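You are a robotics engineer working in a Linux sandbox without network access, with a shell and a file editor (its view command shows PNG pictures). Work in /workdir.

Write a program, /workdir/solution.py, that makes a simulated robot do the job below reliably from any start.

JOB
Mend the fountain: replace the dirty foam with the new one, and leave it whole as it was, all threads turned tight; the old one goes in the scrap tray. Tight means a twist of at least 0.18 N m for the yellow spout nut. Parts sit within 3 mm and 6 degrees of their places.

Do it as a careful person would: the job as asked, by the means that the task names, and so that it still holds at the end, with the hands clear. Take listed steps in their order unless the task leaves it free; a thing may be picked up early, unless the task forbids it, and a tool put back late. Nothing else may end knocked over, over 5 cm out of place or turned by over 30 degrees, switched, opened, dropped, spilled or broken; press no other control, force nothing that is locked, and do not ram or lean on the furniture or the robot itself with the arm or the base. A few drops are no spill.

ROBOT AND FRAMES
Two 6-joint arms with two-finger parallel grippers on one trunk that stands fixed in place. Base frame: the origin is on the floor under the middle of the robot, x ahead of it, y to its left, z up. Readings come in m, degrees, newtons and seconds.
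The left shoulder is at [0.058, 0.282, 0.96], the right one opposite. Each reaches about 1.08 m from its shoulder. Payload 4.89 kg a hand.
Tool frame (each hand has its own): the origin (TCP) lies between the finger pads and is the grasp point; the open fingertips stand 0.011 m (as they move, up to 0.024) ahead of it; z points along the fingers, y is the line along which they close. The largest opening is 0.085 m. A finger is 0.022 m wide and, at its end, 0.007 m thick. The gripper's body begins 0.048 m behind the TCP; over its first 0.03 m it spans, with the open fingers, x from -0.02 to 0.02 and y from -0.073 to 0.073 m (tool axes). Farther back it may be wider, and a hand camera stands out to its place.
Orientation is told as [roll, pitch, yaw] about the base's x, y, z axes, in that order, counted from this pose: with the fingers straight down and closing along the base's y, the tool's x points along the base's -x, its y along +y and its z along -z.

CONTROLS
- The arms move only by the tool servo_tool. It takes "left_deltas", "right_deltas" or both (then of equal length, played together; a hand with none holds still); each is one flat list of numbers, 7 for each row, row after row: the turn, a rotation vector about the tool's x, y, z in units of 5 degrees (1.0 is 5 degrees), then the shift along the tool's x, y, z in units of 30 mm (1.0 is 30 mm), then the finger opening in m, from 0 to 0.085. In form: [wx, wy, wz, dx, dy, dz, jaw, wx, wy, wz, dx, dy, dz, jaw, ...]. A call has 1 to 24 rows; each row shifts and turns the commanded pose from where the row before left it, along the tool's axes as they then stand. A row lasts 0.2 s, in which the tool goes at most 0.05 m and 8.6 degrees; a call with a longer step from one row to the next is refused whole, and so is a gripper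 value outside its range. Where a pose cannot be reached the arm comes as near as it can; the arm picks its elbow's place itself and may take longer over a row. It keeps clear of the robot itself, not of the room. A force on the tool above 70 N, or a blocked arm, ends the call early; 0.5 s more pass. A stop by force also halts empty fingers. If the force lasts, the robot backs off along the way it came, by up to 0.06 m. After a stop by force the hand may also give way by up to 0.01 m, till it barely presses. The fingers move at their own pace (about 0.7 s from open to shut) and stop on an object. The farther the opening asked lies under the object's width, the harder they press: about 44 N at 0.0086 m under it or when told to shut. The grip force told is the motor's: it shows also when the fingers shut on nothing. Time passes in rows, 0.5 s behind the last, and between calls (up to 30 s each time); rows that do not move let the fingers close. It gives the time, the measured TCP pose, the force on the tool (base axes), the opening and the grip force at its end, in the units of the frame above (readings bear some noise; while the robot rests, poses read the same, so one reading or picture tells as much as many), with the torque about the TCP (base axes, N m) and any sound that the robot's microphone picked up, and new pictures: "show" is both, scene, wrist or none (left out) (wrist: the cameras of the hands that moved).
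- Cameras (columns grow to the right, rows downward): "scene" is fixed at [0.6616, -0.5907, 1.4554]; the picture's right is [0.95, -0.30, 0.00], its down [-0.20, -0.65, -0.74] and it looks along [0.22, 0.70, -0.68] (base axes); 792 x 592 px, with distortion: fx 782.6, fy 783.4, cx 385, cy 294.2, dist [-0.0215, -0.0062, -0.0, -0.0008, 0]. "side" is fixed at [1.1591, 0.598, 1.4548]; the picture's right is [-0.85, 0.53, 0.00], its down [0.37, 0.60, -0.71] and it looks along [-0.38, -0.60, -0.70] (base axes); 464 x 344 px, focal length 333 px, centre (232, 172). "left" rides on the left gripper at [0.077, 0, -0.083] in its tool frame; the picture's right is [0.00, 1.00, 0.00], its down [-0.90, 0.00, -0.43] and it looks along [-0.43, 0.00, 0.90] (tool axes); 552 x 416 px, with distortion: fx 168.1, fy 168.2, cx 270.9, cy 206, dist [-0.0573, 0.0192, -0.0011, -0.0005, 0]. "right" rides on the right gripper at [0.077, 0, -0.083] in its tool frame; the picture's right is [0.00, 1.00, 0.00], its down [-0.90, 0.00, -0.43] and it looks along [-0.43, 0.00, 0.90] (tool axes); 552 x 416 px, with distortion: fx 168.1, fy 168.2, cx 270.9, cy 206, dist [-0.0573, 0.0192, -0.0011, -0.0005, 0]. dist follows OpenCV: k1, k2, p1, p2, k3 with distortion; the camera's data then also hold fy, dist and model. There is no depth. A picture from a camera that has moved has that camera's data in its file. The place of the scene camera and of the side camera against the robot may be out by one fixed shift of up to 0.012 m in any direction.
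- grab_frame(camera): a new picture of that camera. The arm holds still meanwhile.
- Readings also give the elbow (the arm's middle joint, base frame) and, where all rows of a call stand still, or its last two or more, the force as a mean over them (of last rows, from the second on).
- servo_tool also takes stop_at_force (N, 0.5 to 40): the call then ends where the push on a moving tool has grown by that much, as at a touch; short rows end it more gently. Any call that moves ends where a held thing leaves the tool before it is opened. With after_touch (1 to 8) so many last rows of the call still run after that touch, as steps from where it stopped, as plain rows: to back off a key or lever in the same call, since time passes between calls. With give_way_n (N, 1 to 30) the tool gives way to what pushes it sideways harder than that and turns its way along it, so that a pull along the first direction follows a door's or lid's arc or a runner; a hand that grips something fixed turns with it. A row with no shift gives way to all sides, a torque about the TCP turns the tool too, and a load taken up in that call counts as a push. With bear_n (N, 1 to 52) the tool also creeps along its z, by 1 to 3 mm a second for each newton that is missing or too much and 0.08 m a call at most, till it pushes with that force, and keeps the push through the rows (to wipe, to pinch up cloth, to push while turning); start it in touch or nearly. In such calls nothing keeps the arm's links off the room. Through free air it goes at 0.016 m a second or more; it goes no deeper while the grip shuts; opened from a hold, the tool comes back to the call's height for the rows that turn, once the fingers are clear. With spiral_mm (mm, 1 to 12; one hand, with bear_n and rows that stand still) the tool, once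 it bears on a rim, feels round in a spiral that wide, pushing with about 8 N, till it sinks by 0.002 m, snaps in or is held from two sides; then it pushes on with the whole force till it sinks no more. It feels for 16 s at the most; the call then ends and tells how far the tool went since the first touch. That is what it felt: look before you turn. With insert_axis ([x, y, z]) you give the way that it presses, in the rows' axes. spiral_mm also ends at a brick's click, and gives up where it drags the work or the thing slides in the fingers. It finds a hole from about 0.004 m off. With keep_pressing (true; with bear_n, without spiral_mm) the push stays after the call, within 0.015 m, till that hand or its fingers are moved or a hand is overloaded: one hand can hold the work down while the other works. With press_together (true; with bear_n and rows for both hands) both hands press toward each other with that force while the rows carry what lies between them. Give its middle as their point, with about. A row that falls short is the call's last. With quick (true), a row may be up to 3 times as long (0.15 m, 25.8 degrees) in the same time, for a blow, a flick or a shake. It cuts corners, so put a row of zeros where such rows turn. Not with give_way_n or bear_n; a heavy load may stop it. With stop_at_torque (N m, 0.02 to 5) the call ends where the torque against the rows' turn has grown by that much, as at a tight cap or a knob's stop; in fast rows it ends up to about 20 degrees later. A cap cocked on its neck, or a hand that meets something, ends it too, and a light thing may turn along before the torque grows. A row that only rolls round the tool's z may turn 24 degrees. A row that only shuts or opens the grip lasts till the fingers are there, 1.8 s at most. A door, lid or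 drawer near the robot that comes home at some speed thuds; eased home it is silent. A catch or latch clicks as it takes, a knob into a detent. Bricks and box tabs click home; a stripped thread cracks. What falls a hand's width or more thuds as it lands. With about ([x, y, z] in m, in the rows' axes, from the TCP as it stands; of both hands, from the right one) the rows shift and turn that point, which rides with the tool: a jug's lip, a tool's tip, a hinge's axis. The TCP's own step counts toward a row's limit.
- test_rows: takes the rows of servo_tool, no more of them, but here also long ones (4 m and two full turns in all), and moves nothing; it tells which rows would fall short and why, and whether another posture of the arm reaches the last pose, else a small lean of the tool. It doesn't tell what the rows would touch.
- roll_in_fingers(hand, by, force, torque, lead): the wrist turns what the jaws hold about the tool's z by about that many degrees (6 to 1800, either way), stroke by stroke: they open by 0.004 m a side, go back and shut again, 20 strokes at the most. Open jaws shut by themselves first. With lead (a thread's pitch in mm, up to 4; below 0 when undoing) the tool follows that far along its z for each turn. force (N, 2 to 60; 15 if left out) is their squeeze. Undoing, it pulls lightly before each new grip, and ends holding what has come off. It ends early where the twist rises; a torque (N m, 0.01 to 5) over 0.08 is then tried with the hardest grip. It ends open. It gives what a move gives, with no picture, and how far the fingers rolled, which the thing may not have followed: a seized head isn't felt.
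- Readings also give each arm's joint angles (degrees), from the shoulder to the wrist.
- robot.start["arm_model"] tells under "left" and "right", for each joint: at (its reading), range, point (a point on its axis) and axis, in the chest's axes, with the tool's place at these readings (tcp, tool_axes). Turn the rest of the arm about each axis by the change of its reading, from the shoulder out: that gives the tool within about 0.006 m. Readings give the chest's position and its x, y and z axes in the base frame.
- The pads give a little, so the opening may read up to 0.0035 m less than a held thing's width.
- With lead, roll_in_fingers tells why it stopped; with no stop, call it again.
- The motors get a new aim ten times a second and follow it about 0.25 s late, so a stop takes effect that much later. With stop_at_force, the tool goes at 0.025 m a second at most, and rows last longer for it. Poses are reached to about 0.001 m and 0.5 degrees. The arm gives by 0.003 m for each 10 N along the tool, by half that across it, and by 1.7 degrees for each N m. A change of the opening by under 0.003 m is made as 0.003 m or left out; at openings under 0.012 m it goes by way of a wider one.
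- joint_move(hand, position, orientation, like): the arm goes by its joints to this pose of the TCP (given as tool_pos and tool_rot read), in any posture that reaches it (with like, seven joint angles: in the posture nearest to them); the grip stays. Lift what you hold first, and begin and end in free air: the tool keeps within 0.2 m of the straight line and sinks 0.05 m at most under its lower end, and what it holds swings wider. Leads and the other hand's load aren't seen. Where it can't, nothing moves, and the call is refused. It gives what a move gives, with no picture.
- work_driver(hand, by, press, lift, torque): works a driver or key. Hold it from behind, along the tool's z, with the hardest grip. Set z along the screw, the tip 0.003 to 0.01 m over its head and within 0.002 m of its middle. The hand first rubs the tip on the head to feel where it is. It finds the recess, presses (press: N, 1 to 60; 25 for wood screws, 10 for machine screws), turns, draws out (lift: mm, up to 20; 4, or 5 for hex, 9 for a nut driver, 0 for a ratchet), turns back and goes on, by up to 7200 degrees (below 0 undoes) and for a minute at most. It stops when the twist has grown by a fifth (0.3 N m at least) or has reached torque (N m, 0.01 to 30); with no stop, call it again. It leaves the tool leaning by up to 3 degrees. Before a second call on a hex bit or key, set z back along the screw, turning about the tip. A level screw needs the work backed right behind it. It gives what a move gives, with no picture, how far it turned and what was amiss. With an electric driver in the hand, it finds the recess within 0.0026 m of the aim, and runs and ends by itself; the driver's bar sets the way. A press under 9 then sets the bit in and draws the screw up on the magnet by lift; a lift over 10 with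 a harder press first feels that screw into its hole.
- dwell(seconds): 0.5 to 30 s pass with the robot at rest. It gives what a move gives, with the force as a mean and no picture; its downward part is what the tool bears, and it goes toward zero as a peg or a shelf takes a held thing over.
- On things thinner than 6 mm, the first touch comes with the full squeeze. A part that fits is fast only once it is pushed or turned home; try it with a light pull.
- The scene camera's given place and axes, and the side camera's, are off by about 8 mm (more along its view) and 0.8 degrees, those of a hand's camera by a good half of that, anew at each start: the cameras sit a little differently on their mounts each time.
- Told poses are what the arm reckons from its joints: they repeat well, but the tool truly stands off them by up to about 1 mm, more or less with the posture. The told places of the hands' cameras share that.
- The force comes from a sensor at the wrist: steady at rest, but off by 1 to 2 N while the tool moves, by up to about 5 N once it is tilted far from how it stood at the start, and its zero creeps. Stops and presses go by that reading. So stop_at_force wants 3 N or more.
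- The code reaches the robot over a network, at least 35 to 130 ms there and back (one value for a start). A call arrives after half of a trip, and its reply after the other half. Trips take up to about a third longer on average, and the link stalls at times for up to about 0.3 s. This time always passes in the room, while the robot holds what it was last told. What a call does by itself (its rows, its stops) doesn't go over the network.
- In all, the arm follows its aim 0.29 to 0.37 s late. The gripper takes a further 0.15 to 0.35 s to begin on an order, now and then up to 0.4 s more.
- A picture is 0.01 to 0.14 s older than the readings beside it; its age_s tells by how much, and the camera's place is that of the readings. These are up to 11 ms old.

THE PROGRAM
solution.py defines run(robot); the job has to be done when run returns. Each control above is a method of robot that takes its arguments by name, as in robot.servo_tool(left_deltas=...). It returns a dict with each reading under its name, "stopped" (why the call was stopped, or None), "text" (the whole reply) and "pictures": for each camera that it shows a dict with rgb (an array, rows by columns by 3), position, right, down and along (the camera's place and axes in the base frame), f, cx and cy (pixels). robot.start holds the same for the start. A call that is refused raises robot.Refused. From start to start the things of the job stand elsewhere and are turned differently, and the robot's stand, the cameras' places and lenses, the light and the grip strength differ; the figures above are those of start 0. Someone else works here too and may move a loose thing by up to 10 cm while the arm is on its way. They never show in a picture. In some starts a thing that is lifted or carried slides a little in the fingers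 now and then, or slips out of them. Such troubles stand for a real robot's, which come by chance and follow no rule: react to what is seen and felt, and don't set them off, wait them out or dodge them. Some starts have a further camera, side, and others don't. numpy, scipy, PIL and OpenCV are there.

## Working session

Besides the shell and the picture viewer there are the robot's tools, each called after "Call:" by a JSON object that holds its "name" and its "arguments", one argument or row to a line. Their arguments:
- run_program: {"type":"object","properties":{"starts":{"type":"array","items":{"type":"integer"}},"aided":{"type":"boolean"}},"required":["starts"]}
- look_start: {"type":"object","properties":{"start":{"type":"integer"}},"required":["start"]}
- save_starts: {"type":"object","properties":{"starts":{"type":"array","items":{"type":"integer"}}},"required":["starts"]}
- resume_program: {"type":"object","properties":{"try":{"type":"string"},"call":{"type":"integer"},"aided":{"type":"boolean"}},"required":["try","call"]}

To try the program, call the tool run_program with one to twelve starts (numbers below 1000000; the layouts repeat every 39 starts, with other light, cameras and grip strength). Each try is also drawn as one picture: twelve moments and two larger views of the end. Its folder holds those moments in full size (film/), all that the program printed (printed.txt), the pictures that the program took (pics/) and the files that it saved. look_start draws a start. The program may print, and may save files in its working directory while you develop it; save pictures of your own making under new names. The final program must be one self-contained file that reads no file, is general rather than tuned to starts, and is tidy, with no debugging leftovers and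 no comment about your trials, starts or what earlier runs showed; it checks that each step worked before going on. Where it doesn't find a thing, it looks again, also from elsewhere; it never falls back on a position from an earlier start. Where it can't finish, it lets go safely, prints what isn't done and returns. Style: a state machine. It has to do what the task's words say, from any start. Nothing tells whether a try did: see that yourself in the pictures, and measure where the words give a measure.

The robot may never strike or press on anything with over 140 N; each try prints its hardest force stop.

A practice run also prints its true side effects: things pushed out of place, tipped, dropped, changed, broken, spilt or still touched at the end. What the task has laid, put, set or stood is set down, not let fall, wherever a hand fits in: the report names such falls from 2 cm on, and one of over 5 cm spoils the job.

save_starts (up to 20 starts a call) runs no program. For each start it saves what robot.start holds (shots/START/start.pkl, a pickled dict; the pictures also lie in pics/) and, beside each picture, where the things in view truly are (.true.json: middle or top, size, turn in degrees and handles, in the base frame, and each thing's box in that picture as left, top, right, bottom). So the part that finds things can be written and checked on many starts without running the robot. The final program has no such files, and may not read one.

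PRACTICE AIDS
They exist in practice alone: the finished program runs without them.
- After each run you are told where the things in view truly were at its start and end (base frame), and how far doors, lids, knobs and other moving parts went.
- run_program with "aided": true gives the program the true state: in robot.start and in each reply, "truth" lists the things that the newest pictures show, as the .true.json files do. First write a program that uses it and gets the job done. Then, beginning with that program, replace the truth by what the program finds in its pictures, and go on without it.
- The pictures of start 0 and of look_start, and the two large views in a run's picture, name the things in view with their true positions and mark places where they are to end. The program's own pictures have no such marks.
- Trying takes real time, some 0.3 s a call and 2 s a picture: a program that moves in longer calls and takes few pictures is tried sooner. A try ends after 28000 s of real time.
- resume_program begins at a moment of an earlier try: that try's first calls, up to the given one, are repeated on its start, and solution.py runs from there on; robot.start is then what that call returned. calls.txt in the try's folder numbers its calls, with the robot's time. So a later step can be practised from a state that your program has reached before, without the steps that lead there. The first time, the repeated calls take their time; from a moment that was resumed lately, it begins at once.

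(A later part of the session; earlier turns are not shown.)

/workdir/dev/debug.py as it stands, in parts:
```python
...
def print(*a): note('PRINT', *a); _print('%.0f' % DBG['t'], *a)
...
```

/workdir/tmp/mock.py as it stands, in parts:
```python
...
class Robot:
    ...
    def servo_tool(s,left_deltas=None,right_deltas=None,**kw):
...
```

```bash
cd /workdir && sed -n 340,455p runs/012_start11/trace.txt | cut -c1-150; sed -n 262,275p runs/012_start11/calls.txt | cut -c1-420
```

```text
 439.7 #254 STATE lift spout nut left
 442.3 #255   . l at [875.2, 418.4, 894.0] yaw 164.4 F [0.6, -0.8, -0.7] Tz 0.0 w 0.0304 34.7 
 442.3 #256   look 49
 442.3 #256   hold spout nut slide [-1.1, 0.4, 0.0] err [0.0, -0.7, 0.0] tilt 0
 442.3 #256 STATE mount spout nut left
 444.6 #257   . l at [921.3, 220.7, 893.9] yaw 158.0 F [0.5, -0.7, -0.2] Tz 0.02 w 0.0304 34.1 
 445.8 #258   . l at [921.9, 221.9, 895.1] yaw 157.5 F [0.4, -1.0, -0.2] Tz 0.0 w 0.0304 34.2 
 445.8 #259   look 50
 445.8 #259   hold spout nut slide [-1.3, -0.0, 0.0] err [-0.1, 0.4, 0.1] tilt 0
 445.8 #259   locate bowl [920.3, 221.6, 739.7] err [-0.7, -0.4, -0.3] tilt 0
 447.2 #260   . l at [920.4, 222.1, 895.0] yaw 157.5 F [0.5, -0.8, 0.0] Tz 0.01 w 0.0304 35.1 
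 448.4 #261   . l at [920.6, 222.1, 893.9] yaw 157.5 F [0.2, -0.5, -0.1] Tz 0.01 w 0.0304 34.6 
 449.6 #262   . l at [920.6, 222.0, 893.9] yaw 157.5 F [0.3, -0.5, -0.2] Tz 0.01 w 0.0304 34.0 
 451.2 #263   . l at [920.7, 221.7, 874.9] yaw 157.5 F [0.6, -0.8, -0.4] Tz 0.01 w 0.0304 34.6 
 453.3 #264   . l at [920.4, 221.8, 865.4] yaw 157.6 F [0.1, -0.5, -0.2] Tz 0.04 w 0.03 34.3 stopped in row 8 (left hand): the force on the tool chang
 453.3 #264 STATE screw spout nut left
 454.5 #265   . l at [920.4, 221.8, 865.4] yaw 157.6 F [-0.8, -1.2, 2.7] Tz 0.05 w 0.03 34.2 
 459.4 #266   . l at [920.8, 221.4, 864.9] yaw -4.0 F [4.2, -1.2, 0.3] Tz 0.05 w 0.03 33.6 
 464.4 #267   . l at [920.5, 221.5, 864.2] yaw -166.2 F [1.0, -1.1, 0.3] Tz 0.04 w 0.03 33.5 
 465.8 #268   . l at [920.4, 221.4, 864.2] yaw -166.2 F [0.6, -0.6, 0.0] Tz 0.02 w 0.0456 0.0 
 467.0 #269   . l at [920.6, 222.1, 864.1] yaw -166.2 F [0.6, -1.1, -0.2] Tz 0.02 w 0.0456 0.0 
 470.9 #270   . l at [920.3, 221.4, 865.0] yaw 157.9 F [0.4, -1.0, -0.3] Tz 0.0 w 0.0456 0.0 
 472.5 #271   . l at [920.4, 221.5, 865.1] yaw 157.9 F [1.0, -0.4, -0.1] Tz 0.04 w 0.0296 27.7 
 476.9 #272   . l at [920.4, 221.5, 864.5] yaw -3.9 F [-0.2, -0.4, -0.4] Tz 0.04 w 0.0296 27.4 
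 482.2 #273   . l at [920.7, 221.5, 863.8] yaw -166.0 F [-0.5, -0.6, -1.8] Tz 0.04 w 0.0296 34.4 
 484.5 #274   . l at [920.3, 222.0, 864.7] yaw -166.0 F [0.5, -0.7, 0.1] Tz 0.02 w 0.0456 0.1 
 488.5 #275   . l at [920.4, 221.8, 864.7] yaw 158.1 F [0.1, -1.0, 0.2] Tz 0.02 w 0.0456 0.1 
 489.9 #276   . l at [920.4, 221.7, 864.8] yaw 158.1 F [0.4, -1.2, 0.2] Tz 0.02 w 0.0296 28.0 
 494.2 #277   . l at [920.8, 221.4, 864.0] yaw -3.9 F [0.0, -1.2, -0.3] Tz 0.04 w 0.0296 28.2 
 499.6 #278   . l at [920.4, 221.4, 863.5] yaw -165.8 F [-0.4, -0.5, -2.3] Tz 0.04 w 0.0296 27.4 
 501.9 #279   . l at [920.6, 221.4, 864.4] yaw -165.8 F [0.4, -0.9, -0.1] Tz 0.01 w 0.0456 0.0 
 505.9 #280   . l at [920.4, 221.3, 864.6] yaw 157.9 F [-0.2, -1.3, -0.4] Tz 0.01 w 0.0456 0.1 
 507.2 #281   . l at [920.6, 221.6, 864.7] yaw 157.8 F [1.1, 0.4, -0.2] Tz 0.0 w 0.0296 27.6 
 511.6 #282   . l at [920.8, 221.5, 864.1] yaw -3.9 F [0.1, -1.1, 0.1] Tz 0.04 w 0.0296 28.2 
 516.9 #283   . l at [920.6, 221.3, 863.4] yaw -165.9 F [-0.3, -0.6, -2.5] Tz 0.02 w 0.0296 34.5 
 519.2 #284   . l at [920.6, 221.5, 864.3] yaw -165.9 F [0.3, -0.7, -0.4] Tz 0.01 w 0.0456 0.1 
 523.2 #285   . l at [920.3, 221.5, 864.3] yaw 158.1 F [0.2, -0.7, -0.2] Tz 0.01 w 0.0456 0.1 
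 524.6 #286   . l at [920.5, 221.7, 864.4] yaw 158.0 F [0.5, -1.0, -0.1] Tz 0.01 w 0.0296 28.3 
 529.0 #287   . l at [920.7, 221.6, 863.8] yaw -3.8 F [0.3, -1.2, -0.2] Tz 0.04 w 0.0296 28.6 
 534.3 #288   . l at [920.6, 221.2, 863.4] yaw -166.0 F [-0.8, -0.9, -2.1] Tz 0.03 w 0.0296 28.2 
 536.6 #289   . l at [920.7, 221.5, 864.5] yaw -166.0 F [0.5, -0.4, 0.3] Tz 0.01 w 0.0456 0.1 
 540.6 #290   . l at [920.5, 221.4, 864.3] yaw 158.0 F [0.3, -0.3, -0.4] Tz 0.02 w 0.0456 0.0 
 542.1 #291   . l at [920.7, 221.7, 864.4] yaw 158.0 F [0.4, -0.5, 0.1] Tz 0.02 w 0.0296 27.3 
 547.5 #292   . l at [920.7, 221.6, 863.8] yaw -3.8 F [-0.1, -1.1, -2.2] Tz 0.01 w 0.0296 34.3 
 551.9 #293   . l at [920.8, 221.6, 863.1] yaw -165.9 F [-1.2, -0.5, -3.3] Tz 0.05 w 0.0296 34.3 
 554.2 #294   . l at [920.6, 221.6, 864.3] yaw -165.9 F [0.3, -0.8, -0.1] Tz 0.02 w 0.0456 0.0 
 558.1 #295   . l at [920.4, 221.4, 864.4] yaw 158.0 F [0.4, -0.3, 0.1] Tz 0.0 w 0.0456 0.1 
 559.7 #296   . l at [920.6, 221.7, 864.5] yaw 158.0 F [0.2, -0.7, -0.1] Tz 0.01 w 0.0296 28.1 
 565.0 #297   . l at [920.6, 221.6, 863.9] yaw -3.9 F [-0.8, -1.0, -2.2] Tz 0.01 w 0.0296 28.0 
 567.1 #298   . l at [920.7, 221.5, 863.6] yaw -55.8 F [-1.5, -0.8, -0.1] Tz -0.14 w 0.0296 27.9 stopped in row 8 (left hand): the torque grew by the 
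 568.1 #299   . l at [920.7, 221.5, 863.6] yaw -56.9 F [-0.1, -1.6, -0.5] Tz -0.16 w 0.0296 28.0 stopped in row 2 (left hand): the torque grew by the 
 569.0 #300   . l at [920.7, 221.5, 863.6] yaw -58.7 F [0.6, -0.6, -0.5] Tz -0.16 w 0.0296 28.2 stopped in row 2 (left hand): the torque grew by the a
 570.0 #301   . l at [920.8, 221.5, 863.5] yaw -60.6 F [0.2, -0.9, 0.3] Tz -0.18 w 0.0296 28.4 stopped in row 2 (left hand): the torque grew by the am
 571.0 #302   . l at [920.8, 221.5, 863.5] yaw -61.3 F [1.2, -0.3, 0.1] Tz -0.19 w 0.0296 28.3 stopped in row 2 (left hand): the torque grew by the am
 571.9 #303   . l at [920.8, 221.5, 863.5] yaw -62.1 F [0.0, -1.1, 0.3] Tz -0.21 w 0.0296 28.2 stopped in row 2 (left hand): the torque grew by the am
 572.8 #304   . l at [920.8, 221.4, 863.5] yaw -64.0 F [0.5, -0.9, 0.7] Tz -0.23 w 0.0296 28.3 stopped in row 2 (left hand): the torque grew by the am
 573.8 #305   . l at [920.8, 221.4, 863.5] yaw -64.4 F [0.5, 0.2, -0.2] Tz -0.24 w 0.0296 28.2 stopped in row 2 (left hand): the torque grew by the am
 574.7 #306   . l at [920.8, 221.4, 863.5] yaw -65.1 F [0.9, -0.5, -0.4] Tz -0.25 w 0.0296 28.3 stopped in row 2 (left hand): the torque grew by the a
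 575.6 #307   . l at [920.8, 221.3, 863.5] yaw -66.8 F [0.6, -0.5, -0.2] Tz -0.26 w 0.0296 28.7 stopped in row 2 (left hand): the torque grew by the a
 576.5 #308   . l at [920.9, 221.2, 863.5] yaw -67.4 F [0.9, -1.2, -0.3] Tz -0.29 w 0.0296 28.4 stopped in row 2 (left hand): the torque grew by the a
 577.5 #309   . l at [920.9, 221.2, 863.5] yaw -68.2 F [0.6, -1.4, -0.4] Tz -0.31 w 0.0296 28.0 stopped in row 2 (left hand): the torque grew by the a
 578.4 #310   . l at [920.9, 221.1, 863.5] yaw -70.0 F [0.9, -1.4, -0.5] Tz -0.35 w 0.0296 28.7 stopped in row 2 (left hand): the torque grew by the a
 579.4 #311   . l at [920.9, 221.1, 863.4] yaw -70.9 F [1.2, -0.9, -0.1] Tz -0.38 w 0.0296 28.6 stopped in row 2 (left hand): the torque grew by the a
 580.3 #312   . l at [920.9, 221.0, 863.4] yaw -72.0 F [0.9, -1.1, 0.0] Tz -0.41 w 0.0296 27.8 stopped in row 2 (left hand): the torque grew by the am
 581.3 #313   . l at [920.9, 221.0, 863.4] yaw -73.8 F [0.9, -0.9, -0.4] Tz -0.48 w 0.0296 28.6 stopped in row 2 (left hand): the torque grew by the a
 582.2 #314   . l at [920.9, 220.8, 863.4] yaw -76.1 F [0.5, -0.8, -0.2] Tz -0.45 w 0.0296 28.8 stopped in row 2 (left hand): the torque grew by the a
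 583.2 #315   . l at [920.9, 220.8, 863.4] yaw -77.2 F [1.0, -0.8, -0.5] Tz -0.33 w 0.0296 28.8 stopped in row 2 (left hand): the torque grew by the a
 584.1 #316   . l at [920.9, 220.8, 863.4] yaw -78.5 F [0.9, -0.1, 0.1] Tz -0.26 w 0.0296 28.4 stopped in row 2 (left hand): the torque grew by the am
 585.1 #317   . l at [920.9, 220.7, 863.3] yaw -79.0 F [0.7, -0.7, -0.6] Tz -0.21 w 0.0296 28.6 stopped in row 2 (left hand): the torque grew by the a
 586.0 #318   . l at [920.9, 220.6, 863.3] yaw -79.3 F [0.6, -0.9, -0.3] Tz -0.17 w 0.0296 28.4 stopped in row 2 (left hand): the torque grew by the a
 586.9 #319   . l at [920.9, 220.6, 863.3] yaw -79.6 F [0.8, -0.9, -0.1] Tz -0.16 w 0.0296 29.0 stopped in row 2 (left hand): the torque grew by the a
 587.8 #320   . l at [920.9, 220.5, 863.3] yaw -79.8 F [0.5, -0.9, -0.3] Tz -0.15 w 0.0296 28.8 stopped in row 2 (left hand): the torque grew by the a
 588.7 #321   . l at [920.9, 220.5, 863.3] yaw -80.0 F [0.5, -0.9, -0.3] Tz -0.15 w 0.0296 29.0 stopped in row 2 (left hand): the torque grew by the a
 589.5 #322   . l at [920.9, 220.5, 863.3] yaw -80.5 F [0.8, -0.5, -0.3] Tz -0.04 w 0.03 28.7 stopped in row 2 (left hand): the torque grew by the amo
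 590.4 #323   . l at [920.9, 220.4, 863.3] yaw -80.9 F [0.7, -0.7, 0.1] Tz -0.03 w 0.03 29.6 stopped in row 2 (left hand): the torque grew by the amou
 591.3 #324   . l at [920.9, 220.4, 863.3] yaw -81.4 F [1.2, -0.9, -0.1] Tz -0.02 w 0.03 29.7 stopped in row 2 (left hand): the torque grew by the amo
 592.2 #325   . l at [920.9, 220.4, 863.3] yaw -81.1 F [0.6, -1.5, -0.1] Tz -0.04 w 0.03 29.0 stopped in row 2 (left hand): the torque grew by the amo
 593.1 #326   . l at [920.9, 220.3, 863.3] yaw -81.2 F [0.9, -1.3, -0.3] Tz -0.04 w 0.03 28.6 stopped in row 2 (left hand): the torque grew by the amo
 594.0 #327   . l at [920.9, 220.2, 863.2] yaw -81.8 F [0.3, -0.5, -1.0] Tz -0.05 w 0.03 29.7 stopped in row 2 (left hand): the torque grew by the amo
 594.8 #328   . l at [920.9, 220.2, 863.2] yaw -82.0 F [0.6, -0.9, -0.5] Tz -0.05 w 0.03 29.7 stopped in row 2 (left hand): the torque grew by the amo
 595.7 #329   . l at [920.9, 220.2, 863.2] yaw -82.6 F [0.8, -0.7, -0.4] Tz -0.03 w 0.03 30.1 stopped in row 2 (left hand): the torque grew by the amo
 596.6 #330   . l at [920.9, 220.2, 863.2] yaw -82.2 F [0.5, -0.4, -0.9] Tz -0.05 w 0.03 29.4 stopped in row 2 (left hand): the torque grew by the amo
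 597.5 #331   . l at [920.7, 220.3, 863.3] yaw -82.4 F [0.3, -0.6, 0.0] Tz -0.04 w 0.03 29.2 stopped in row 2 (left hand): the torque grew by the amou
 598.4 #332   . l at [920.7, 220.3, 863.3] yaw -82.7 F [0.2, -0.6, -0.7] Tz -0.05 w 0.03 30.1 stopped in row 2 (left hand): the torque grew by the amo
 599.3 #333   . l at [920.7, 220.2, 863.2] yaw -82.9 F [-0.2, -0.6, -0.9] Tz -0.06 w 0.03 29.2 stopped in row 2 (left hand): the torque grew by the am
 600.2 #334   . l at [920.7, 220.2, 863.2] yaw -83.1 F [0.4, -0.9, 0.2] Tz -0.06 w 0.03 29.7 stopped in row 2 (left hand): the torque grew by the amou
 601.1 #335   . l at [920.7, 220.2, 863.2] yaw -83.4 F [0.4, -1.3, -0.4] Tz -0.05 w 0.03 29.6 stopped in row 2 (left hand): the torque grew by the amo
 601.9 #336   . l at [920.7, 220.1, 863.2] yaw -83.7 F [-0.1, -0.6, -0.1] Tz -0.04 w 0.03 29.4 stopped in row 2 (left hand): the torque grew by the am
 602.8 #337   . l at [920.6, 220.1, 863.1] yaw -84.1 F [0.3, -1.0, -0.4] Tz -0.04 w 0.03 30.1 stopped in row 2 (left hand): the torque grew by the amo
 603.7 #338   . l at [920.6, 220.1, 863.1] yaw -84.2 F [0.2, -0.7, -0.2] Tz -0.05 w 0.03 29.7 stopped in row 2 (left hand): the torque grew by the amo
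 604.6 #339   . l at [920.6, 220.1, 863.1] yaw -84.7 F [-0.3, -1.4, -0.1] Tz -0.11 w 0.03 30.4 stopped in row 2 (left hand): the torque grew by the am
 605.5 #340   . l at [920.6, 220.1, 863.0] yaw -85.0 F [0.7, -0.7, -0.5] Tz -0.11 w 0.03 30.6 stopped in row 2 (left hand): the torque grew by the amo
 606.4 #341   . l at [920.6, 220.1, 863.0] yaw -85.4 F [0.2, -1.1, -0.2] Tz -0.11 w 0.0304 30.2 stopped in row 2 (left hand): the torque grew by the a
 607.3 #342   . l at [920.6, 220.0, 863.0] yaw -85.0 F [0.1, -0.7, 0.4] Tz -0.11 w 0.03 29.9 stopped in row 2 (left hand): the torque grew by the amou
 608.2 #343   . l at [920.6, 220.0, 863.0] yaw -86.0 F [-0.1, -0.8, -0.5] Tz -0.13 w 0.0304 31.3 stopped in row 2 (left hand): the torque grew by the 
 609.1 #344   . l at [920.6, 220.0, 862.9] yaw -86.5 F [0.0, -0.6, -0.8] Tz -0.13 w 0.0304 31.2 stopped in row 2 (left hand): the torque grew by the a
 610.0 #345   . l at [920.6, 220.0, 862.9] yaw -86.5 F [-0.3, -0.8, -0.1] Tz -0.14 w 0.0304 31.1 stopped in row 2 (left hand): the torque grew by the 
 610.9 #346   . l at [920.5, 219.9, 862.8] yaw -87.2 F [0.7, -1.3, 0.1] Tz -0.15 w 0.0304 31.0 stopped in row 2 (left hand): the torque grew by the am
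 611.8 #347   . l at [920.5, 219.9, 862.8] yaw -87.7 F [1.0, -0.8, -0.2] Tz -0.15 w 0.0304 31.0 stopped in row 2 (left hand): the torque grew by the a
 612.7 #348   . l at [920.5, 219.9, 862.8] yaw -88.0 F [0.3, -0.5, 0.0] Tz -0.15 w 0.0304 31.6 stopped in row 2 (left hand): the torque grew by the am
 613.6 #349   . l at [920.5, 219.9, 862.8] yaw -87.8 F [-0.3, -0.6, -0.8] Tz -0.17 w 0.0304 30.8 stopped in row 2 (left hand): the torque grew by the 
 614.5 #350   . l at [920.6, 219.7, 862.6] yaw -88.3 F [0.4, -1.2, 0.0] Tz -0.17 w 0.0304 31.2 stopped in row 2 (left hand): the torque grew by the am
 615.4 #351   . l at [920.6, 219.7, 862.6] yaw -89.4 F [-0.3, -0.5, -0.3] Tz -0.18 w 0.0304 31.7 stopped in row 2 (left hand): the torque grew by the 
 616.3 #352   . l at [920.6, 219.6, 862.5] yaw -89.7 F [1.2, -0.5, 0.1] Tz -0.2 w 0.0308 32.1 stopped in row 2 (left hand): the torque grew by the amo
 617.2 #353   . l at [920.6, 219.6, 862.5] yaw -90.2 F [0.1, -1.4, -0.3] Tz -0.19 w 0.0308 31.9 stopped in row 2 (left hand): the torque grew by the a
 618.1 #354   . l at [920.5, 219.6, 862.4] yaw -90.6 F [0.3, -1.1, 0.0] Tz -0.21 w 0.0308 32.1 stopped in row 2 (left hand): the torque grew by the am
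 619.0 #355   . l at [920.5, 219.6, 862.4] yaw -91.2 F [0.1, -0.4, -0.4] Tz -0.22 w 0.0308 31.4 stopped in row 2 (left hand): the torque grew by the a
 619.9 #356   . l at [920.5, 219.5, 862.4] yaw -91.4 F [0.4, -0.7, 0.2] Tz -0.23 w 0.0308 31.6 stopped in row 2 (left hand): the torque grew by the am
 620.9 #357   . l at [920.4, 219.5, 862.4] yaw -91.8 F [1.1, -1.6, 0.0] Tz -0.25 w 0.0308 31.9 stopped in row 2 (left hand): the torque grew by the am
 621.8 #358   . l at [920.4, 219.4, 862.3] yaw -92.4 F [0.1, -0.9, -0.2] Tz -0.24 w 0.0308 31.7 stopped in row 2 (left hand): the torque grew by the a
 624.1 #359   . l at [920.6, 219.6, 861.4] yaw -91.7 F [0.5, -1.1, -0.6] Tz 0.01 w 0.0456 0.1 
 624.1 #360   look 51
 625.7 #361   . l at [920.8, 219.2, 893.1] yaw -91.7 F [0.8, -0.6, -0.6] Tz 0.0 w 0.0456 0.0 
 625.7 #361 PRINT screw: the nut has not run home
 625.7 #361 STATE unscrew spout nut left
 628.7 #362   . l at [920.5, 219.1, 893.3] yaw -165.5 F [0.3, -0.9, -0.3] Tz 0.01 w 0.0515 0.1 
262 449.6 s servo_tool
263 451.2 s servo_tool
264 453.3 s servo_tool
265 454.5 s servo_tool
266 459.4 s servo_tool
267 464.4 s servo_tool
268 465.8 s servo_tool
269 467.0 s servo_tool
270 470.9 s servo_tool
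271 472.5 s servo_tool
272 476.9 s servo_tool
273 482.2 s servo_tool
274 484.5 s servo_tool
275 488.5 s servo_tool
```

```bash
cd /workdir && cat > solution.py <<'EOF'
def run(robot):
    def go(rows, **k):
        r = robot.servo_tool(left_deltas=[v for row in rows for v in row], **k)
        return r
    def show(tag, r): print(tag, r['time_s'], r['left_tool_pos'], r['left_tool_rot'])
    show('0', go([[0,0,0,0,0,0,.05]]))
    for tag, k, turn, n in (('plain9', {}, 1.8, 10), ('torq9', dict(stop_at_torque=.13), 1.8, 10), ('plain22', {}, 4.4, 4), ('plain8', {}, 1.6, 10), ('torq8', dict(stop_at_torque=.13), 1.6, 10), ('noturn', {}, 0, 10)):
        for s in (1, -1, 1, -1):
            r = go([[0,0,s*turn,0,0,.0006/n/.03,.05]]*n, **k)
        show(tag, r)
    for s in (1, -1, 1, -1):
        r = go([[0,0,s*1.6,0,0,.0006/.03,.05]]+[[0,0,s*1.8,0,0,0,.05]]*9, stop_at_torque=.13)
    show('first', r)
    print(r['text'])
EOF
```

```text
(no output)
```

Call:
{"name": "run_program", "arguments": {
  "starts": [0],
  "aided": true
}}

```text
start 0: the program ran to its end; ended at 74 s after 29 calls; force stops 0; side effects: none; picture: runs/013_start0/film.png
truly, at the start (base frame, m): dog fountain bowl middle [0.757, 0.059, 0.806], turned -96.0 degrees; new foam middle [0.934, 0.197, 0.754], turned 178.0 degrees; white strainer cage middle [0.757, 0.059, 0.787], turned -96.0 degrees; cream drinking dish middle [0.757, 0.059, 0.842], turned -96.0 degrees; yellow spout nut middle [0.757, 0.059, 0.872], turned -96.0 degrees; dirty foam middle [0.757, 0.059, 0.784], turned -96.0 degrees; scrap tray top [0.915, -0.16, 0.744], turned -90.0 degrees
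truly, at the end (base frame, m): dog fountain bowl middle [0.757, 0.059, 0.806], turned -96.0 degrees; new foam middle [0.934, 0.197, 0.754], turned 178.0 degrees; white strainer cage middle [0.757, 0.059, 0.787], turned -96.0 degrees; cream drinking dish middle [0.757, 0.059, 0.842], turned -96.0 degrees; yellow spout nut middle [0.757, 0.059, 0.872], turned -96.0 degrees; dirty foam middle [0.757, 0.059, 0.784], turned -96.0 degrees; scrap tray top [0.915, -0.16, 0.744], turned -90.0 degrees
0 1.3 [0.7051, 0.2755, 1.0034] [-0.1, 0.0, 0.0]
plain9 12.4 [0.7052, 0.2756, 0.9999] [-0.2, -0.1, 0.2]
torq9 23.4 [0.7051, 0.2758, 0.9958] [0.0, 0.0, 0.0]
plain22 29.7 [0.7049, 0.2758, 0.9937] [0.0, -0.1, 0.1]
plain8 40.7 [0.7055, 0.2757, 0.9902] [0.0, -0.2, 0.2]
torq8 51.8 [0.7049, 0.2755, 0.9863] [0.1, -0.1, -0.1]
noturn 62.8 [0.7049, 0.2756, 0.9822] [0.0, -0.1, -0.2]
first 73.8 [0.7051, 0.2762, 0.9793] [-0.1, 0.0, 0.2]
time_s: 73.8
left_tool_pos: [0.7051, 0.2762, 0.9793]
left_tool_rot: [-0.1, 0.0, 0.2]
left_wrist_force: [0.1, 0.2, 0.0]
left_ft_torque: [0.0, 0.0, 0.02]
left_width: 0.0503
left_finger_force: 0.0
left_joint angles: [0.9, 24.4, 0.0, 84.2, 108.7, 89.9, 1.0]
left_elbow: [0.2359, 0.4099, 1.3472]
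right_tool_pos: [0.5884, -0.2345, 1.0513]
right_tool_rot: [0.0, 0.0, 0.0]
right_wrist_force: [0.1, -0.1, 0.1]
right_ft_torque: [0.01, 0.01, 0.01]
right_width: 0.085
right_finger_force: 0.1
right_joint angles: [5.5, 8.3, 0.0, 94.5, 102.8, 90.0, 5.5]
right_elbow: [0.121, -0.407, 1.381]
left joints allow a turn about the tool's z of: [170.0, -170.0]
chest position: [0.0001, 0.0, 0.96]
chest axes: [[1.0, 0.0, 0.0], [0.0, 1.0, 0.0], [0.0, 0.0, 1.0]]
```

```bash
cd /workdir && cat > solution.py <<'EOF'
import numpy as np
def run(robot):
    last=[robot.start]
    def go(tag, row, n=24, reps=2):
        for _ in range(reps):
            r = robot.servo_tool(left_deltas=([v/5 for v in row[:3]]+[v/30 for v in row[3:]]+[.085])*n)
        print(tag, row, 'n', n*reps, 'dp', ((np.array(r['left_tool_pos'])-last[0]['left_tool_pos'])*1000/n/reps).round(3), 'dr', ((np.array(r['left_tool_rot'])-last[0]['left_tool_rot'])/n/reps).round(3)); last[0]=r
    go('z', [0,0,0,0,0,.04]); go('z', [0,0,0,0,0,.14]); go('z', [0,0,0,0,0,-.26]);
    go('wz', [0,0,.04,0,0,0]); go('wz', [0,0,.14,0,0,0]); go('wz', [0,0,-.26,0,0,0]); go('wy', [0,.04,0,0,0,0]);  go('wy', [0,-.14,0,0,0,0]); go('wy', [0,.1,0,0,0,0]);
    go('wz', [0,0,5,0,0,0], 9, 1)
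    go('x', [0,0,0,.06,0,0]); go('x', [0,0,0,.14,0,0]); go('y', [0,0,0,0,.24,0])
EOF
```

```text
(no output)
```

Call:
{"name": "run_program", "arguments": {
  "starts": [0],
  "aided": true
}}

```text
start 0: the program ran to its end; ended at 136 s after 25 calls; force stops 0; side effects: none; picture: runs/014_start0/film.png
truly, at the start (base frame, m): dog fountain bowl middle [0.757, 0.059, 0.806], turned -96.0 degrees; new foam middle [0.934, 0.197, 0.754], turned 178.0 degrees; white strainer cage middle [0.757, 0.059, 0.787], turned -96.0 degrees; cream drinking dish middle [0.757, 0.059, 0.842], turned -96.0 degrees; yellow spout nut middle [0.757, 0.059, 0.872], turned -96.0 degrees; dirty foam middle [0.757, 0.059, 0.784], turned -96.0 degrees; scrap tray top [0.915, -0.16, 0.744], turned -90.0 degrees
truly, at the end (base frame, m): dog fountain bowl middle [0.757, 0.059, 0.806], turned -96.0 degrees; new foam middle [0.934, 0.197, 0.754], turned 178.0 degrees; white strainer cage middle [0.757, 0.059, 0.787], turned -96.0 degrees; cream drinking dish middle [0.757, 0.059, 0.842], turned -96.0 degrees; yellow spout nut middle [0.757, 0.059, 0.872], turned -96.0 degrees; dirty foam middle [0.757, 0.059, 0.784], turned -96.0 degrees; scrap tray top [0.915, -0.16, 0.744], turned -90.0 degrees
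z [0, 0, 0, 0, 0, 0.04] n 48 dp [0. 0. 0.] dr [0. 0. 0.]
z [0, 0, 0, 0, 0, 0.14] n 48 dp [ 0.004  0.    -0.106] dr [0. 0. 0.]
z [0, 0, 0, 0, 0, -0.26] n 48 dp [-0.006  0.002  0.306] dr [0. 0. 0.]
wz [0, 0, 0.04, 0, 0, 0] n 48 dp [0. 0. 0.] dr [ 0.     0.    -0.042]
wz [0, 0, 0.14, 0, 0, 0] n 48 dp [-0.002 -0.002  0.   ] dr [-0.002  0.    -0.135]
wz [0, 0, -0.26, 0, 0, 0] n 48 dp [ 0.    -0.002  0.002] dr [0.    0.    0.254]
wy [0, 0.04, 0, 0, 0, 0] n 48 dp [ 0.006 -0.002  0.   ] dr [0.002 0.033 0.   ]
wy [0, -0.14, 0, 0, 0, 0] n 48 dp [-0.004  0.013 -0.004] dr [ 0.002 -0.135  0.   ]
wy [0, 0.1, 0, 0, 0, 0] n 48 dp [ 0.015 -0.004  0.004] dr [-0.004  0.102  0.   ]
wz [0, 0, 5, 0, 0, 0] n 9 dp [-0.044  0.011  0.   ] dr [-0.011 -0.011 -4.967]
x [0, 0, 0, 0.06, 0, 0] n 48 dp [-0.073  0.06   0.002] dr [0.    0.    0.002]
x [0, 0, 0, 0.14, 0, 0] n 48 dp [-0.087  0.06  -0.002] dr [0. 0. 0.]
y [0, 0, 0, 0, 0.24, 0] n 48 dp [0.137 0.162 0.   ] dr [0. 0. 0.]
```

```bash
cd /workdir && for s in 0 3 9 11 19 24; do echo "== $s"; grep PRINT runs/012_start$s/trace.txt | cut -c1-200 | head -12; grep -o "Tz -0\.[3-9][0-9]*" runs/012_start$s/trace.txt | sort | tail -1; done; grep -n -B14 -A16 "PRINT pick" runs/012_start0/trace.txt | cut -c1-170 | head -70
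```

```text
== 0
 337.7 #183 PRINT pick: the fingers have missed the new foam
 358.4 #197 PRINT pick: the fingers have missed the new foam
 713.8 #412 PRINT screw: the nut has not run home
 996.1 #564 PRINT screw: the nut has not run home
1279.2 #715 PRINT screw: the nut has not run home
1575.1 #868 PRINT screw: the nut has not run home
1575.1 #868 PRINT Not done: the spout nut is not tight
Tz -0.58
== 3
 693.4 #392 PRINT screw: the nut has not run home
 983.0 #555 PRINT screw: the nut has not run home
1261.4 #710 PRINT screw: the nut has not run home
1533.5 #861 PRINT screw: the nut has not run home
1533.5 #861 PRINT Not done: the spout nut is not tight
Tz -0.45
== 9
 307.0 #158 PRINT lift: the dirty foam is not in the fingers as it was
 510.4 #291 PRINT pick: the spout nut has been moved
 722.2 #412 PRINT screw: the nut has not run home
1001.9 #564 PRINT screw: the nut has not run home
1292.4 #725 PRINT screw: the nut has not run home
1581.8 #876 PRINT screw: the nut has not run home
1581.8 #876 PRINT Not done: the spout nut is not tight
Tz -0.6
== 11
 625.7 #361 PRINT screw: the nut has not run home
 912.0 #512 PRINT screw: the nut has not run home
1195.0 #663 PRINT screw: the nut has not run home
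1484.8 #822 PRINT screw: the nut has not run home
1584.5 #867 PRINT Not done: the spout nut is not tight
Tz -0.5
== 19
 261.8 #134 PRINT lift: the left arm stopped: stopped in row 4 (left hand): the held thing left the tool; the commanded pose is now the measured one
 336.1 #179 PRINT scrap: the right arm stopped: stopped in row 4 (right hand): the held thing left the tool; the commanded pose is now the measured one
 390.5 #212 PRINT mount: the left arm stopped: stopped in row 9 (left hand): the held thing left the tool; the commanded pose is now the measured one
 731.1 #418 PRINT screw: the nut has not run home
1029.3 #576 PRINT screw: the nut has not run home
1313.4 #727 PRINT screw: the nut has not run home
1597.5 #884 PRINT screw: the nut has not run home
1597.5 #884 PRINT Not done: the spout nut is not tight
Tz -0.5
== 24
 278.0 #143 PRINT park: the left arm stopped: stopped in row 4 (left hand): the held thing left the tool; the commanded pose is now the measured one
 712.9 #398 PRINT screw: the nut has not run home
1002.6 #548 PRINT screw: the nut has not run home
1292.1 #701 PRINT screw: the nut has not run home
1575.9 #853 PRINT screw: the nut has not run home
1575.9 #853 PRINT Not done: the spout nut is not tight
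Tz -0.49
231- 316.3 #173   locate dirty foam [915.8, -160.1, 744.0] err [0.8, -1.1, 0.0] tilt 0
232- 316.3 #173 STATE pick new foam right
233- 321.3 #174   . r at [450.1, -501.5, 1048.7] yaw 0.1 F [0.0, 0.6, 0.1] Tz 0.0 w 0.0569 0.1 
234- 326.3 #175   . l at [926.5, 190.2, 892.8] yaw 148.9 F [1.6, -0.4, -0.1] Tz -0.01 w 0.0663 0.1 
235- 327.7 #176   . l at [926.1, 189.2, 893.9] yaw 148.8 F [1.7, -0.6, -0.6] Tz -0.01 w 0.0663 0.0 
236- 327.7 #177   look 32
237- 327.7 #177   locate new foam [933.7, 196.7, 740.0] err [-0.3, -0.3, 0.0] tilt 0
238- 329.7 #178   . l at [934.0, 197.2, 785.3] yaw 148.9 F [1.8, -0.2, -0.4] Tz -0.01 w 0.0663 0.1 
239- 329.7 #179   look 33
240- 329.7 #179   locate new foam [933.8, 196.8, 740.0] err [-0.2, -0.2, 0.0] tilt 0
241- 331.1 #180   . l at [934.1, 197.2, 779.8] yaw 148.8 F [2.0, -0.5, 0.1] Tz 0.01 w 0.0663 0.1 
242- 332.5 #181   . l at [933.4, 196.3, 779.9] yaw 148.6 F [1.9, -0.2, -0.4] Tz -0.01 w 0.0663 0.1 
243- 335.0 #182   . l at [932.7, 196.8, 740.1] yaw 148.6 F [2.0, -0.5, 0.0] Tz 0.01 w 0.0663 0.1 
244- 337.7 #183   . l at [932.8, 196.8, 740.2] yaw 148.6 F [1.7, -0.4, -0.3] Tz 0.0 w 0.0468 0.0 
245: 337.7 #183 PRINT pick: the fingers have missed the new foam
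246- 337.7 #183 STATE take_stock new foam left
247- 339.3 #184   . l at [932.8, 196.7, 740.3] yaw 148.6 F [1.8, -0.4, -0.3] Tz 0.02 w 0.0566 0.1 
248- 341.8 #185   . l at [933.6, 196.3, 893.4] yaw 148.6 F [1.9, 0.0, -0.7] Tz -0.04 w 0.0566 0.0 
249- 341.8 #185 STATE search new foam left
250- 343.6 #186   . l at [933.4, 195.7, 893.6] yaw 148.6 F [1.7, -0.4, -0.5] Tz 0.0 w 0.085 0.1 
251- 344.9 #187   . l at [933.5, 196.3, 894.3] yaw 148.8 F [1.7, -0.4, -0.7] Tz 0.01 w 0.085 0.1 
252- 344.9 #188   look 34
253- 344.9 #188   locate bowl [755.8, 58.5, 740.1] err [-1.2, -0.5, 0.1] tilt 0
254- 344.9 #188   locate scrap tray [914.6, -161.4, 740.0] err [-0.4, -1.4, 0.0] tilt None
255- 344.9 #188   locate new foam None 
256- 344.9 #188   locate new foam [934.6, 195.6, 740.0] err [0.6, -0.4, 0.0] tilt 0
257- 344.9 #188 STATE pick new foam left
258- 347.3 #189   . l at [934.4, 195.9, 894.3] yaw 148.8 F [1.7, -0.3, -0.5] Tz 0.01 w 0.0663 0.1 
259- 348.7 #190   . l at [934.2, 195.2, 894.2] yaw 149.1 F [1.9, -0.7, -0.6] Tz 0.01 w 0.0663 0.0 
260- 348.7 #191   look 35
261- 348.7 #191   locate new foam [934.6, 195.8, 740.0] err [0.6, -0.2, 0.0] tilt 0
262- 350.7 #192   . l at [934.4, 196.2, 784.7] yaw 149.1 F [1.5, -0.6, -0.1] Tz 0.01 w 0.0663 0.1 
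263- 350.7 #193   look 36
264- 350.7 #193   locate new foam [934.1, 195.9, 740.0] err [0.1, -0.1, 0.0] tilt 0
265- 352.2 #194   . l at [934.6, 196.2, 779.5] yaw 149.1 F [1.4, 0.0, -0.1] Tz -0.03 w 0.0663 0.0 
266- 353.6 #195   . l at [933.6, 195.1, 780.5] yaw 149.5 F [1.9, -0.7, -0.4] Tz 0.01 w 0.0663 0.1 
267- 356.1 #196   . l at [933.3, 195.3, 740.0] yaw 149.5 F [1.6, -0.9, -0.2] Tz 0.05 w 0.0663 0.0 
268- 358.4 #197   . l at [933.1, 195.6, 738.6] yaw 149.2 F [1.2, -0.4, -0.4] Tz 0.01 w 0.0398 0.1 stopped in row 1 (left hand): the held thing left the tool; 
269: 358.4 #197 PRINT pick: the fingers have missed the new foam
270- 358.4 #197 STATE take_stock new foam left
271- 359.8 #198   . l at [933.1, 195.5, 738.9] yaw 149.2 F [1.2, -0.6, -0.2] Tz 0.04 w 0.0558 0.2 
272- 362.5 #199   . l at [933.1, 195.5, 894.0] yaw 149.2 F [1.3, -0.3, -0.7] Tz 0.0 w 0.0558 0.0 
273- 362.5 #199 STATE search new foam left
274- 364.3 #200   . l at [933.1, 195.5, 894.1] yaw 149.2 F [1.3, -0.5, -0.6] Tz 0.01 w 0.085 0.1 
275- 364.3 #201   look 37
276- 364.3 #201   locate bowl [755.1, 57.9, 740.1] err [-1.9, -1.1, 0.1] tilt 0
277- 364.3 #201   locate scrap tray [914.6, -157.5, 740.0] err [-0.4, 2.5, 0.0] tilt None
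278- 364.3 #201   locate new foam None 
279- 364.3 #201   locate new foam [934.3, 194.8, 740.0] err [0.3, -0.2, 0.0] tilt 0
280- 364.3 #201 STATE pick new foam left
281- 367.1 #202   . l at [934.1, 194.9, 894.2] yaw 149.2 F [1.5, -0.7, -0.8] Tz 0.03 w 0.0663 0.0 
282- 367.1 #203   look 38
283- 367.1 #203   locate new foam [934.6, 195.0, 740.0] err [0.6, -0.0, 0.0] tilt 0
284- 369.1 #204   . l at [935.0, 195.1, 785.6] yaw 149.1 F [1.9, -0.7, -0.1] Tz 0.03 w 0.0663 0.1 
285- 369.1 #205   look 39
```

```bash
cd /workdir && for s in 0 3 9 11 19 24; do echo "== $s"; awk '/STATE/{p=($0 ~ /foam/)} p' runs/012_start$s/trace.txt | grep -E "STATE|w 0\.0[34]|hold" | sed -E 's/ +/ /g; s/yaw [-0-9.]+ F \[[^]]*\] Tz [-0-9.]+//; s/at \[[-0-9.]+, [-0-9.]+, /z/' | cut -c1-90 | awk '/STATE/{printf "\n%s %s %s: ", $1,$4,$5; next} /hold/{printf "{%s %s %s | %s %s %s %s} ", $7,$8,$9,$11,$12,$13,$15; next} {printf "%s/%s%s ", $7*1000,$8, ($9?"S":"")}'; echo; done
```

```text
== 0

239.9 pick dirty: 37.4/1.7S 
255.9 lift dirty: 37.4/1.3 37.4/1.4 {[-1.9, -0.0, 1.7] | [-0.5, -0.2, -1.2] 0} 
262.6 park dirty: 37.4/1.9 37.4/1.7 37.4/2.2 {[-2.0, 0.0, 1.7] | [-0.8, 0.2, -1.6] 0} 37.4/2.1 37.4/1.4 37.4/2.0 
277.0 pick dirty: 37.4/1.4 
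297.3 lift dirty: 37.4/1.7 {[0.1, 2.7, 0.1] | [1.4, -2.7, -0.2] 0} 
299.9 scrap dirty: 37.4/1.5 37.4/0.9 {[0.3, 2.3, 0.2] | [1.1, -2.1, -0.0] 1} 37.4/1.9 37.4/1.8 {[-0.1, 2.5, -0.1] | [1.2, -2.0, -0.4] 0} 37.4/1.6 37.4/1.4 37.4/0.8 
316.3 pick new: 46.8/0.0 
337.7 take_stock new: 
341.8 search new: 
344.9 pick new: 39.8/0.1S 
358.4 take_stock new: 
362.5 search new: 
364.3 pick new: 37.1/1.2 
376.8 lift new: 37.1/2.0 {[0.7, 0.2, 0.4] | [-0.1, -0.1, -0.1] 0} 
379.4 mount new: 37.1/1.1 37.1/1.3 {[0.9, 0.1, 0.5] | [0.3, 0.2, -0.5] 0} 37.1/1.3 37.1/1.3 37.1/1.4 37.1/1.1 37.1/0.8 37.1/0.8 37.1/1.2 
== 3

265.5 pick dirty: 38/2.2 
291.7 lift dirty: 37.6/1.6 37.6/1.0 {[0.2, -0.6, 0.1] | [-0.5, 1.1, 1.4] 0} 
298.1 scrap dirty: 37.6/1.2 37.6/1.6 {[-1.7, -0.5, 2.2] | [0.0, 0.8, -0.7] 0} 37.6/1.9 37.6/1.6 37.6/1.7 {[-2.1, -0.4, 1.9] | [-0.1, 0.3, -0.4] 0} 37.6/2.0 37.6/1.5 37.6/1.8 
315.8 pick new: 37.3/1.5 
326.1 lift new: 37.3/1.1 {[0.6, -0.7, 0.4] | [-0.5, 0.8, -0.1] 0} 
328.6 mount new: 37.3/1.4 37.3/1.3 {[0.5, -0.6, 0.3] | [-0.2, 1.3, 0.0] 0} 37.3/1.8 37.3/1.5 37.3/0.9 37.3/2.2 37.3/1.3 37.3/1.4 37.3/1.4 
== 9

247.3 pick dirty: 37.2/1.4 
262.5 lift dirty: 37.7/1.3 37.7/1.7 {[-0.3, 0.6, -0.2] | [0.1, -0.9, 1.6] 1} 
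269.0 park dirty: 37.2/1.6 37.2/1.2 {[-0.7, 0.6, -0.4] | [-0.3, -0.1, 1.1] 2} 37.2/2.1 37.2/1.6 37.2/1.7 
282.7 pick dirty: 38.8/2.3S 
304.2 lift dirty: 37.7/0.1 {[0.0, 0.0, 0.0] | [-0.5, -0.3, 153.6] 0} 
307.0 take_stock dirty: 
308.5 search dirty: 
310.1 pick dirty: 36.4/1.9 
320.7 lift dirty: 36.4/1.6 {[-0.4, -0.6, -0.2] | [-1.2, 0.3, -0.6] 0} 
323.3 scrap dirty: 36.4/1.5 36.4/1.5 {[-0.2, -0.2, -0.1] | [-1.0, -0.7, 0.3] 1} 36.4/1.6 {[-0.1, -1.0, -0.0] | [-0.5, 0.8, -0.3] 0} 36.4/1.3 36.4/1.7S 
336.8 pick new: 42.4/11.8S 
358.0 lift new: 37.7/1.0 {[1.0, 0.0, 0.6] | [0.3, -0.3, -0.4] 0} 
360.8 mount new: 37.7/1.6 37.7/1.7 {[0.7, 0.1, 0.4] | [0.0, -0.2, -0.2] 0} 37.7/1.1 37.7/2.0 37.7/2.0 37.7/2.7 37.7/1.7 37.7/1.8 37.7/2.1 
== 11

244.3 pick dirty: 37.4/1.9 
257.8 lift dirty: 37.4/2.2 37.4/1.4 {[0.2, 0.1, 0.1] | [0.2, -0.7, 0.4] 0} 
264.4 scrap dirty: 37.4/1.6 37.4/2.2 {[-0.3, 0.4, -0.2] | [-0.5, -0.9, 0.8] 1} 37.4/1.6 37.4/1.2 {[-0.0, 0.4, -0.0] | [0.1, -0.4, 0.7] 1} 37.4/1.7 37.4/2.0 37.4/1.3 
281.1 pick new: 37.4/2.1S 
293.6 lift new: 37.4/1.1 {[0.4, 0.2, 0.2] | [0.2, -0.2, 0.1] 1} 
296.4 mount new: 37.4/0.9 {[0.7, -0.1, 0.4] | [0.5, 0.2, 0.2] 0} 37.4/0.8 37.4/1.0 37.4/1.4 37.4/1.6 37.4/1.1 37.4/1.6 37.4/1.6 
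== 19

244.1 pick dirty: 35.3/2.5 
260.4 lift dirty: 38.5/0.0S 
261.8 take_stock dirty: 
265.5 search dirty: 
267.2 pick dirty: 35.3/1.9 
279.7 lift dirty: 35.7/1.4 35.7/1.8 {[-2.6, 0.2, 2.6] | [0.3, -0.2, -1.6] 0} 
286.2 park dirty: 35.7/1.9 35.7/2.0 35.7/2.1 {[-2.4, -0.1, 2.7] | [-0.2, -0.7, -1.3] 0} 35.7/1.4 35.7/2.2 35.7/1.7 
301.0 pick dirty: 36.7/2.7 
321.4 lift dirty: 36.7/1.7 {[2.5, -0.5, -2.7] | [-0.1, 0.0, 3.0] 0} 
323.9 scrap dirty: 36.7/2.5 36.7/1.5 {[2.6, -0.3, -2.5] | [-0.1, 0.6, 3.6] 1} 36.7/2.0 36.7/2.1 {[2.5, -0.2, -2.6] | [-0.2, 0.5, 3.3] 1} 36.7/1.2 36.7/1.9 36.7/3.2S 
336.1 take_stock dirty: 36.7/2.1 {[2.0, -0.2, -2.9] | [-1.0, 0.4, 1.0] 0} 
338.6 scrap dirty: 36.7/1.9 36.7/1.7 {[2.1, 0.0, -2.9] | [-0.2, -0.3, 1.4] 0} 36.7/2.0 36.7/1.9 {[1.8, -0.2, -3.1] | [-0.4, -0.2, 1.7] 0} 36.7/1.8 36.7/2.4 36.7/2.6 
354.7 pick new: 35.7/2.5 
373.8 lift new: 35.7/2.2 {[-0.0, -0.4, -0.0] | [0.5, 0.1, 0.7] 0} 
376.3 mount new: 35.7/2.8 35.7/2.3 {[0.1, 0.2, 0.0] | [0.4, -0.7, 0.4] 0} 35.7/2.4 35.7/2.4 35.7/2.9 35.7/1.5 35.7/1.6S 
390.5 take_stock new: 35.7/2.3 {[-0.0, 0.1, -0.0] | [0.1, 0.1, -0.8] 0} 
392.6 mount new: 35.7/2.4 35.7/2.2 {[0.5, 0.1, 0.3] | [0.2, -0.5, -0.9] 1} 35.7/2.2 35.7/2.8 35.7/1.9 35.7/2.2 35.7/2.1 35.7/1.6 35.7/2.4 
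== 24

245.4 pick dirty: 37.2/2.0 
261.4 lift dirty: 37.2/1.5 37.2/1.2 {[1.0, -0.1, 0.6] | [0.5, -0.6, 0.8] 0} 
268.0 park dirty: 37.2/1.8 37.2/1.2 {[0.7, -0.1, 0.4] | [0.0, 0.2, 0.7] 0} 37.2/1.1 37.2/0.9 37.2/2.4S 
278.0 take_stock dirty: 37.2/1.1 {[0.2, 0.2, 0.1] | [-0.8, 0.1, -2.1] 0} 
280.8 park dirty: 37.2/1.6 {[0.2, 0.0, 0.1] | [-0.7, 0.2, -1.1] 0} 37.2/1.3 37.2/1.6 37.2/1.3 
291.9 pick dirty: 37.7/1.3 
311.1 lift dirty: 37.7/1.4 {[-0.4, 1.0, -0.3] | [2.5, 0.4, -0.7] 0} 
313.7 scrap dirty: 37.7/1.4 37.7/2.0 {[1.4, 1.2, -1.5] | [2.6, 1.2, 1.2] 0} 37.7/1.6 37.7/2.1 {[1.3, 1.0, -1.5] | [2.6, 1.0, 1.4] 0} 37.7/1.6 37.7/1.3 38/2.0 
330.0 pick new: 37.7/1.5 
349.4 lift new: 37.7/1.5 {[1.1, -0.4, 0.7] | [0.4, 1.0, -0.5] 0} 
352.0 mount new: 37.7/1.6 37.7/1.2 37.7/1.9 37.7/1.9 37.7/1.6 {[0.5, 0.1, 0.3] | [-0.0, 0.1, 0.2] 0} 37.7/1.3 37.7/1.5 37.7/1.4 37.7/0.7 37.7/1.0 37.7/0.6S 
```

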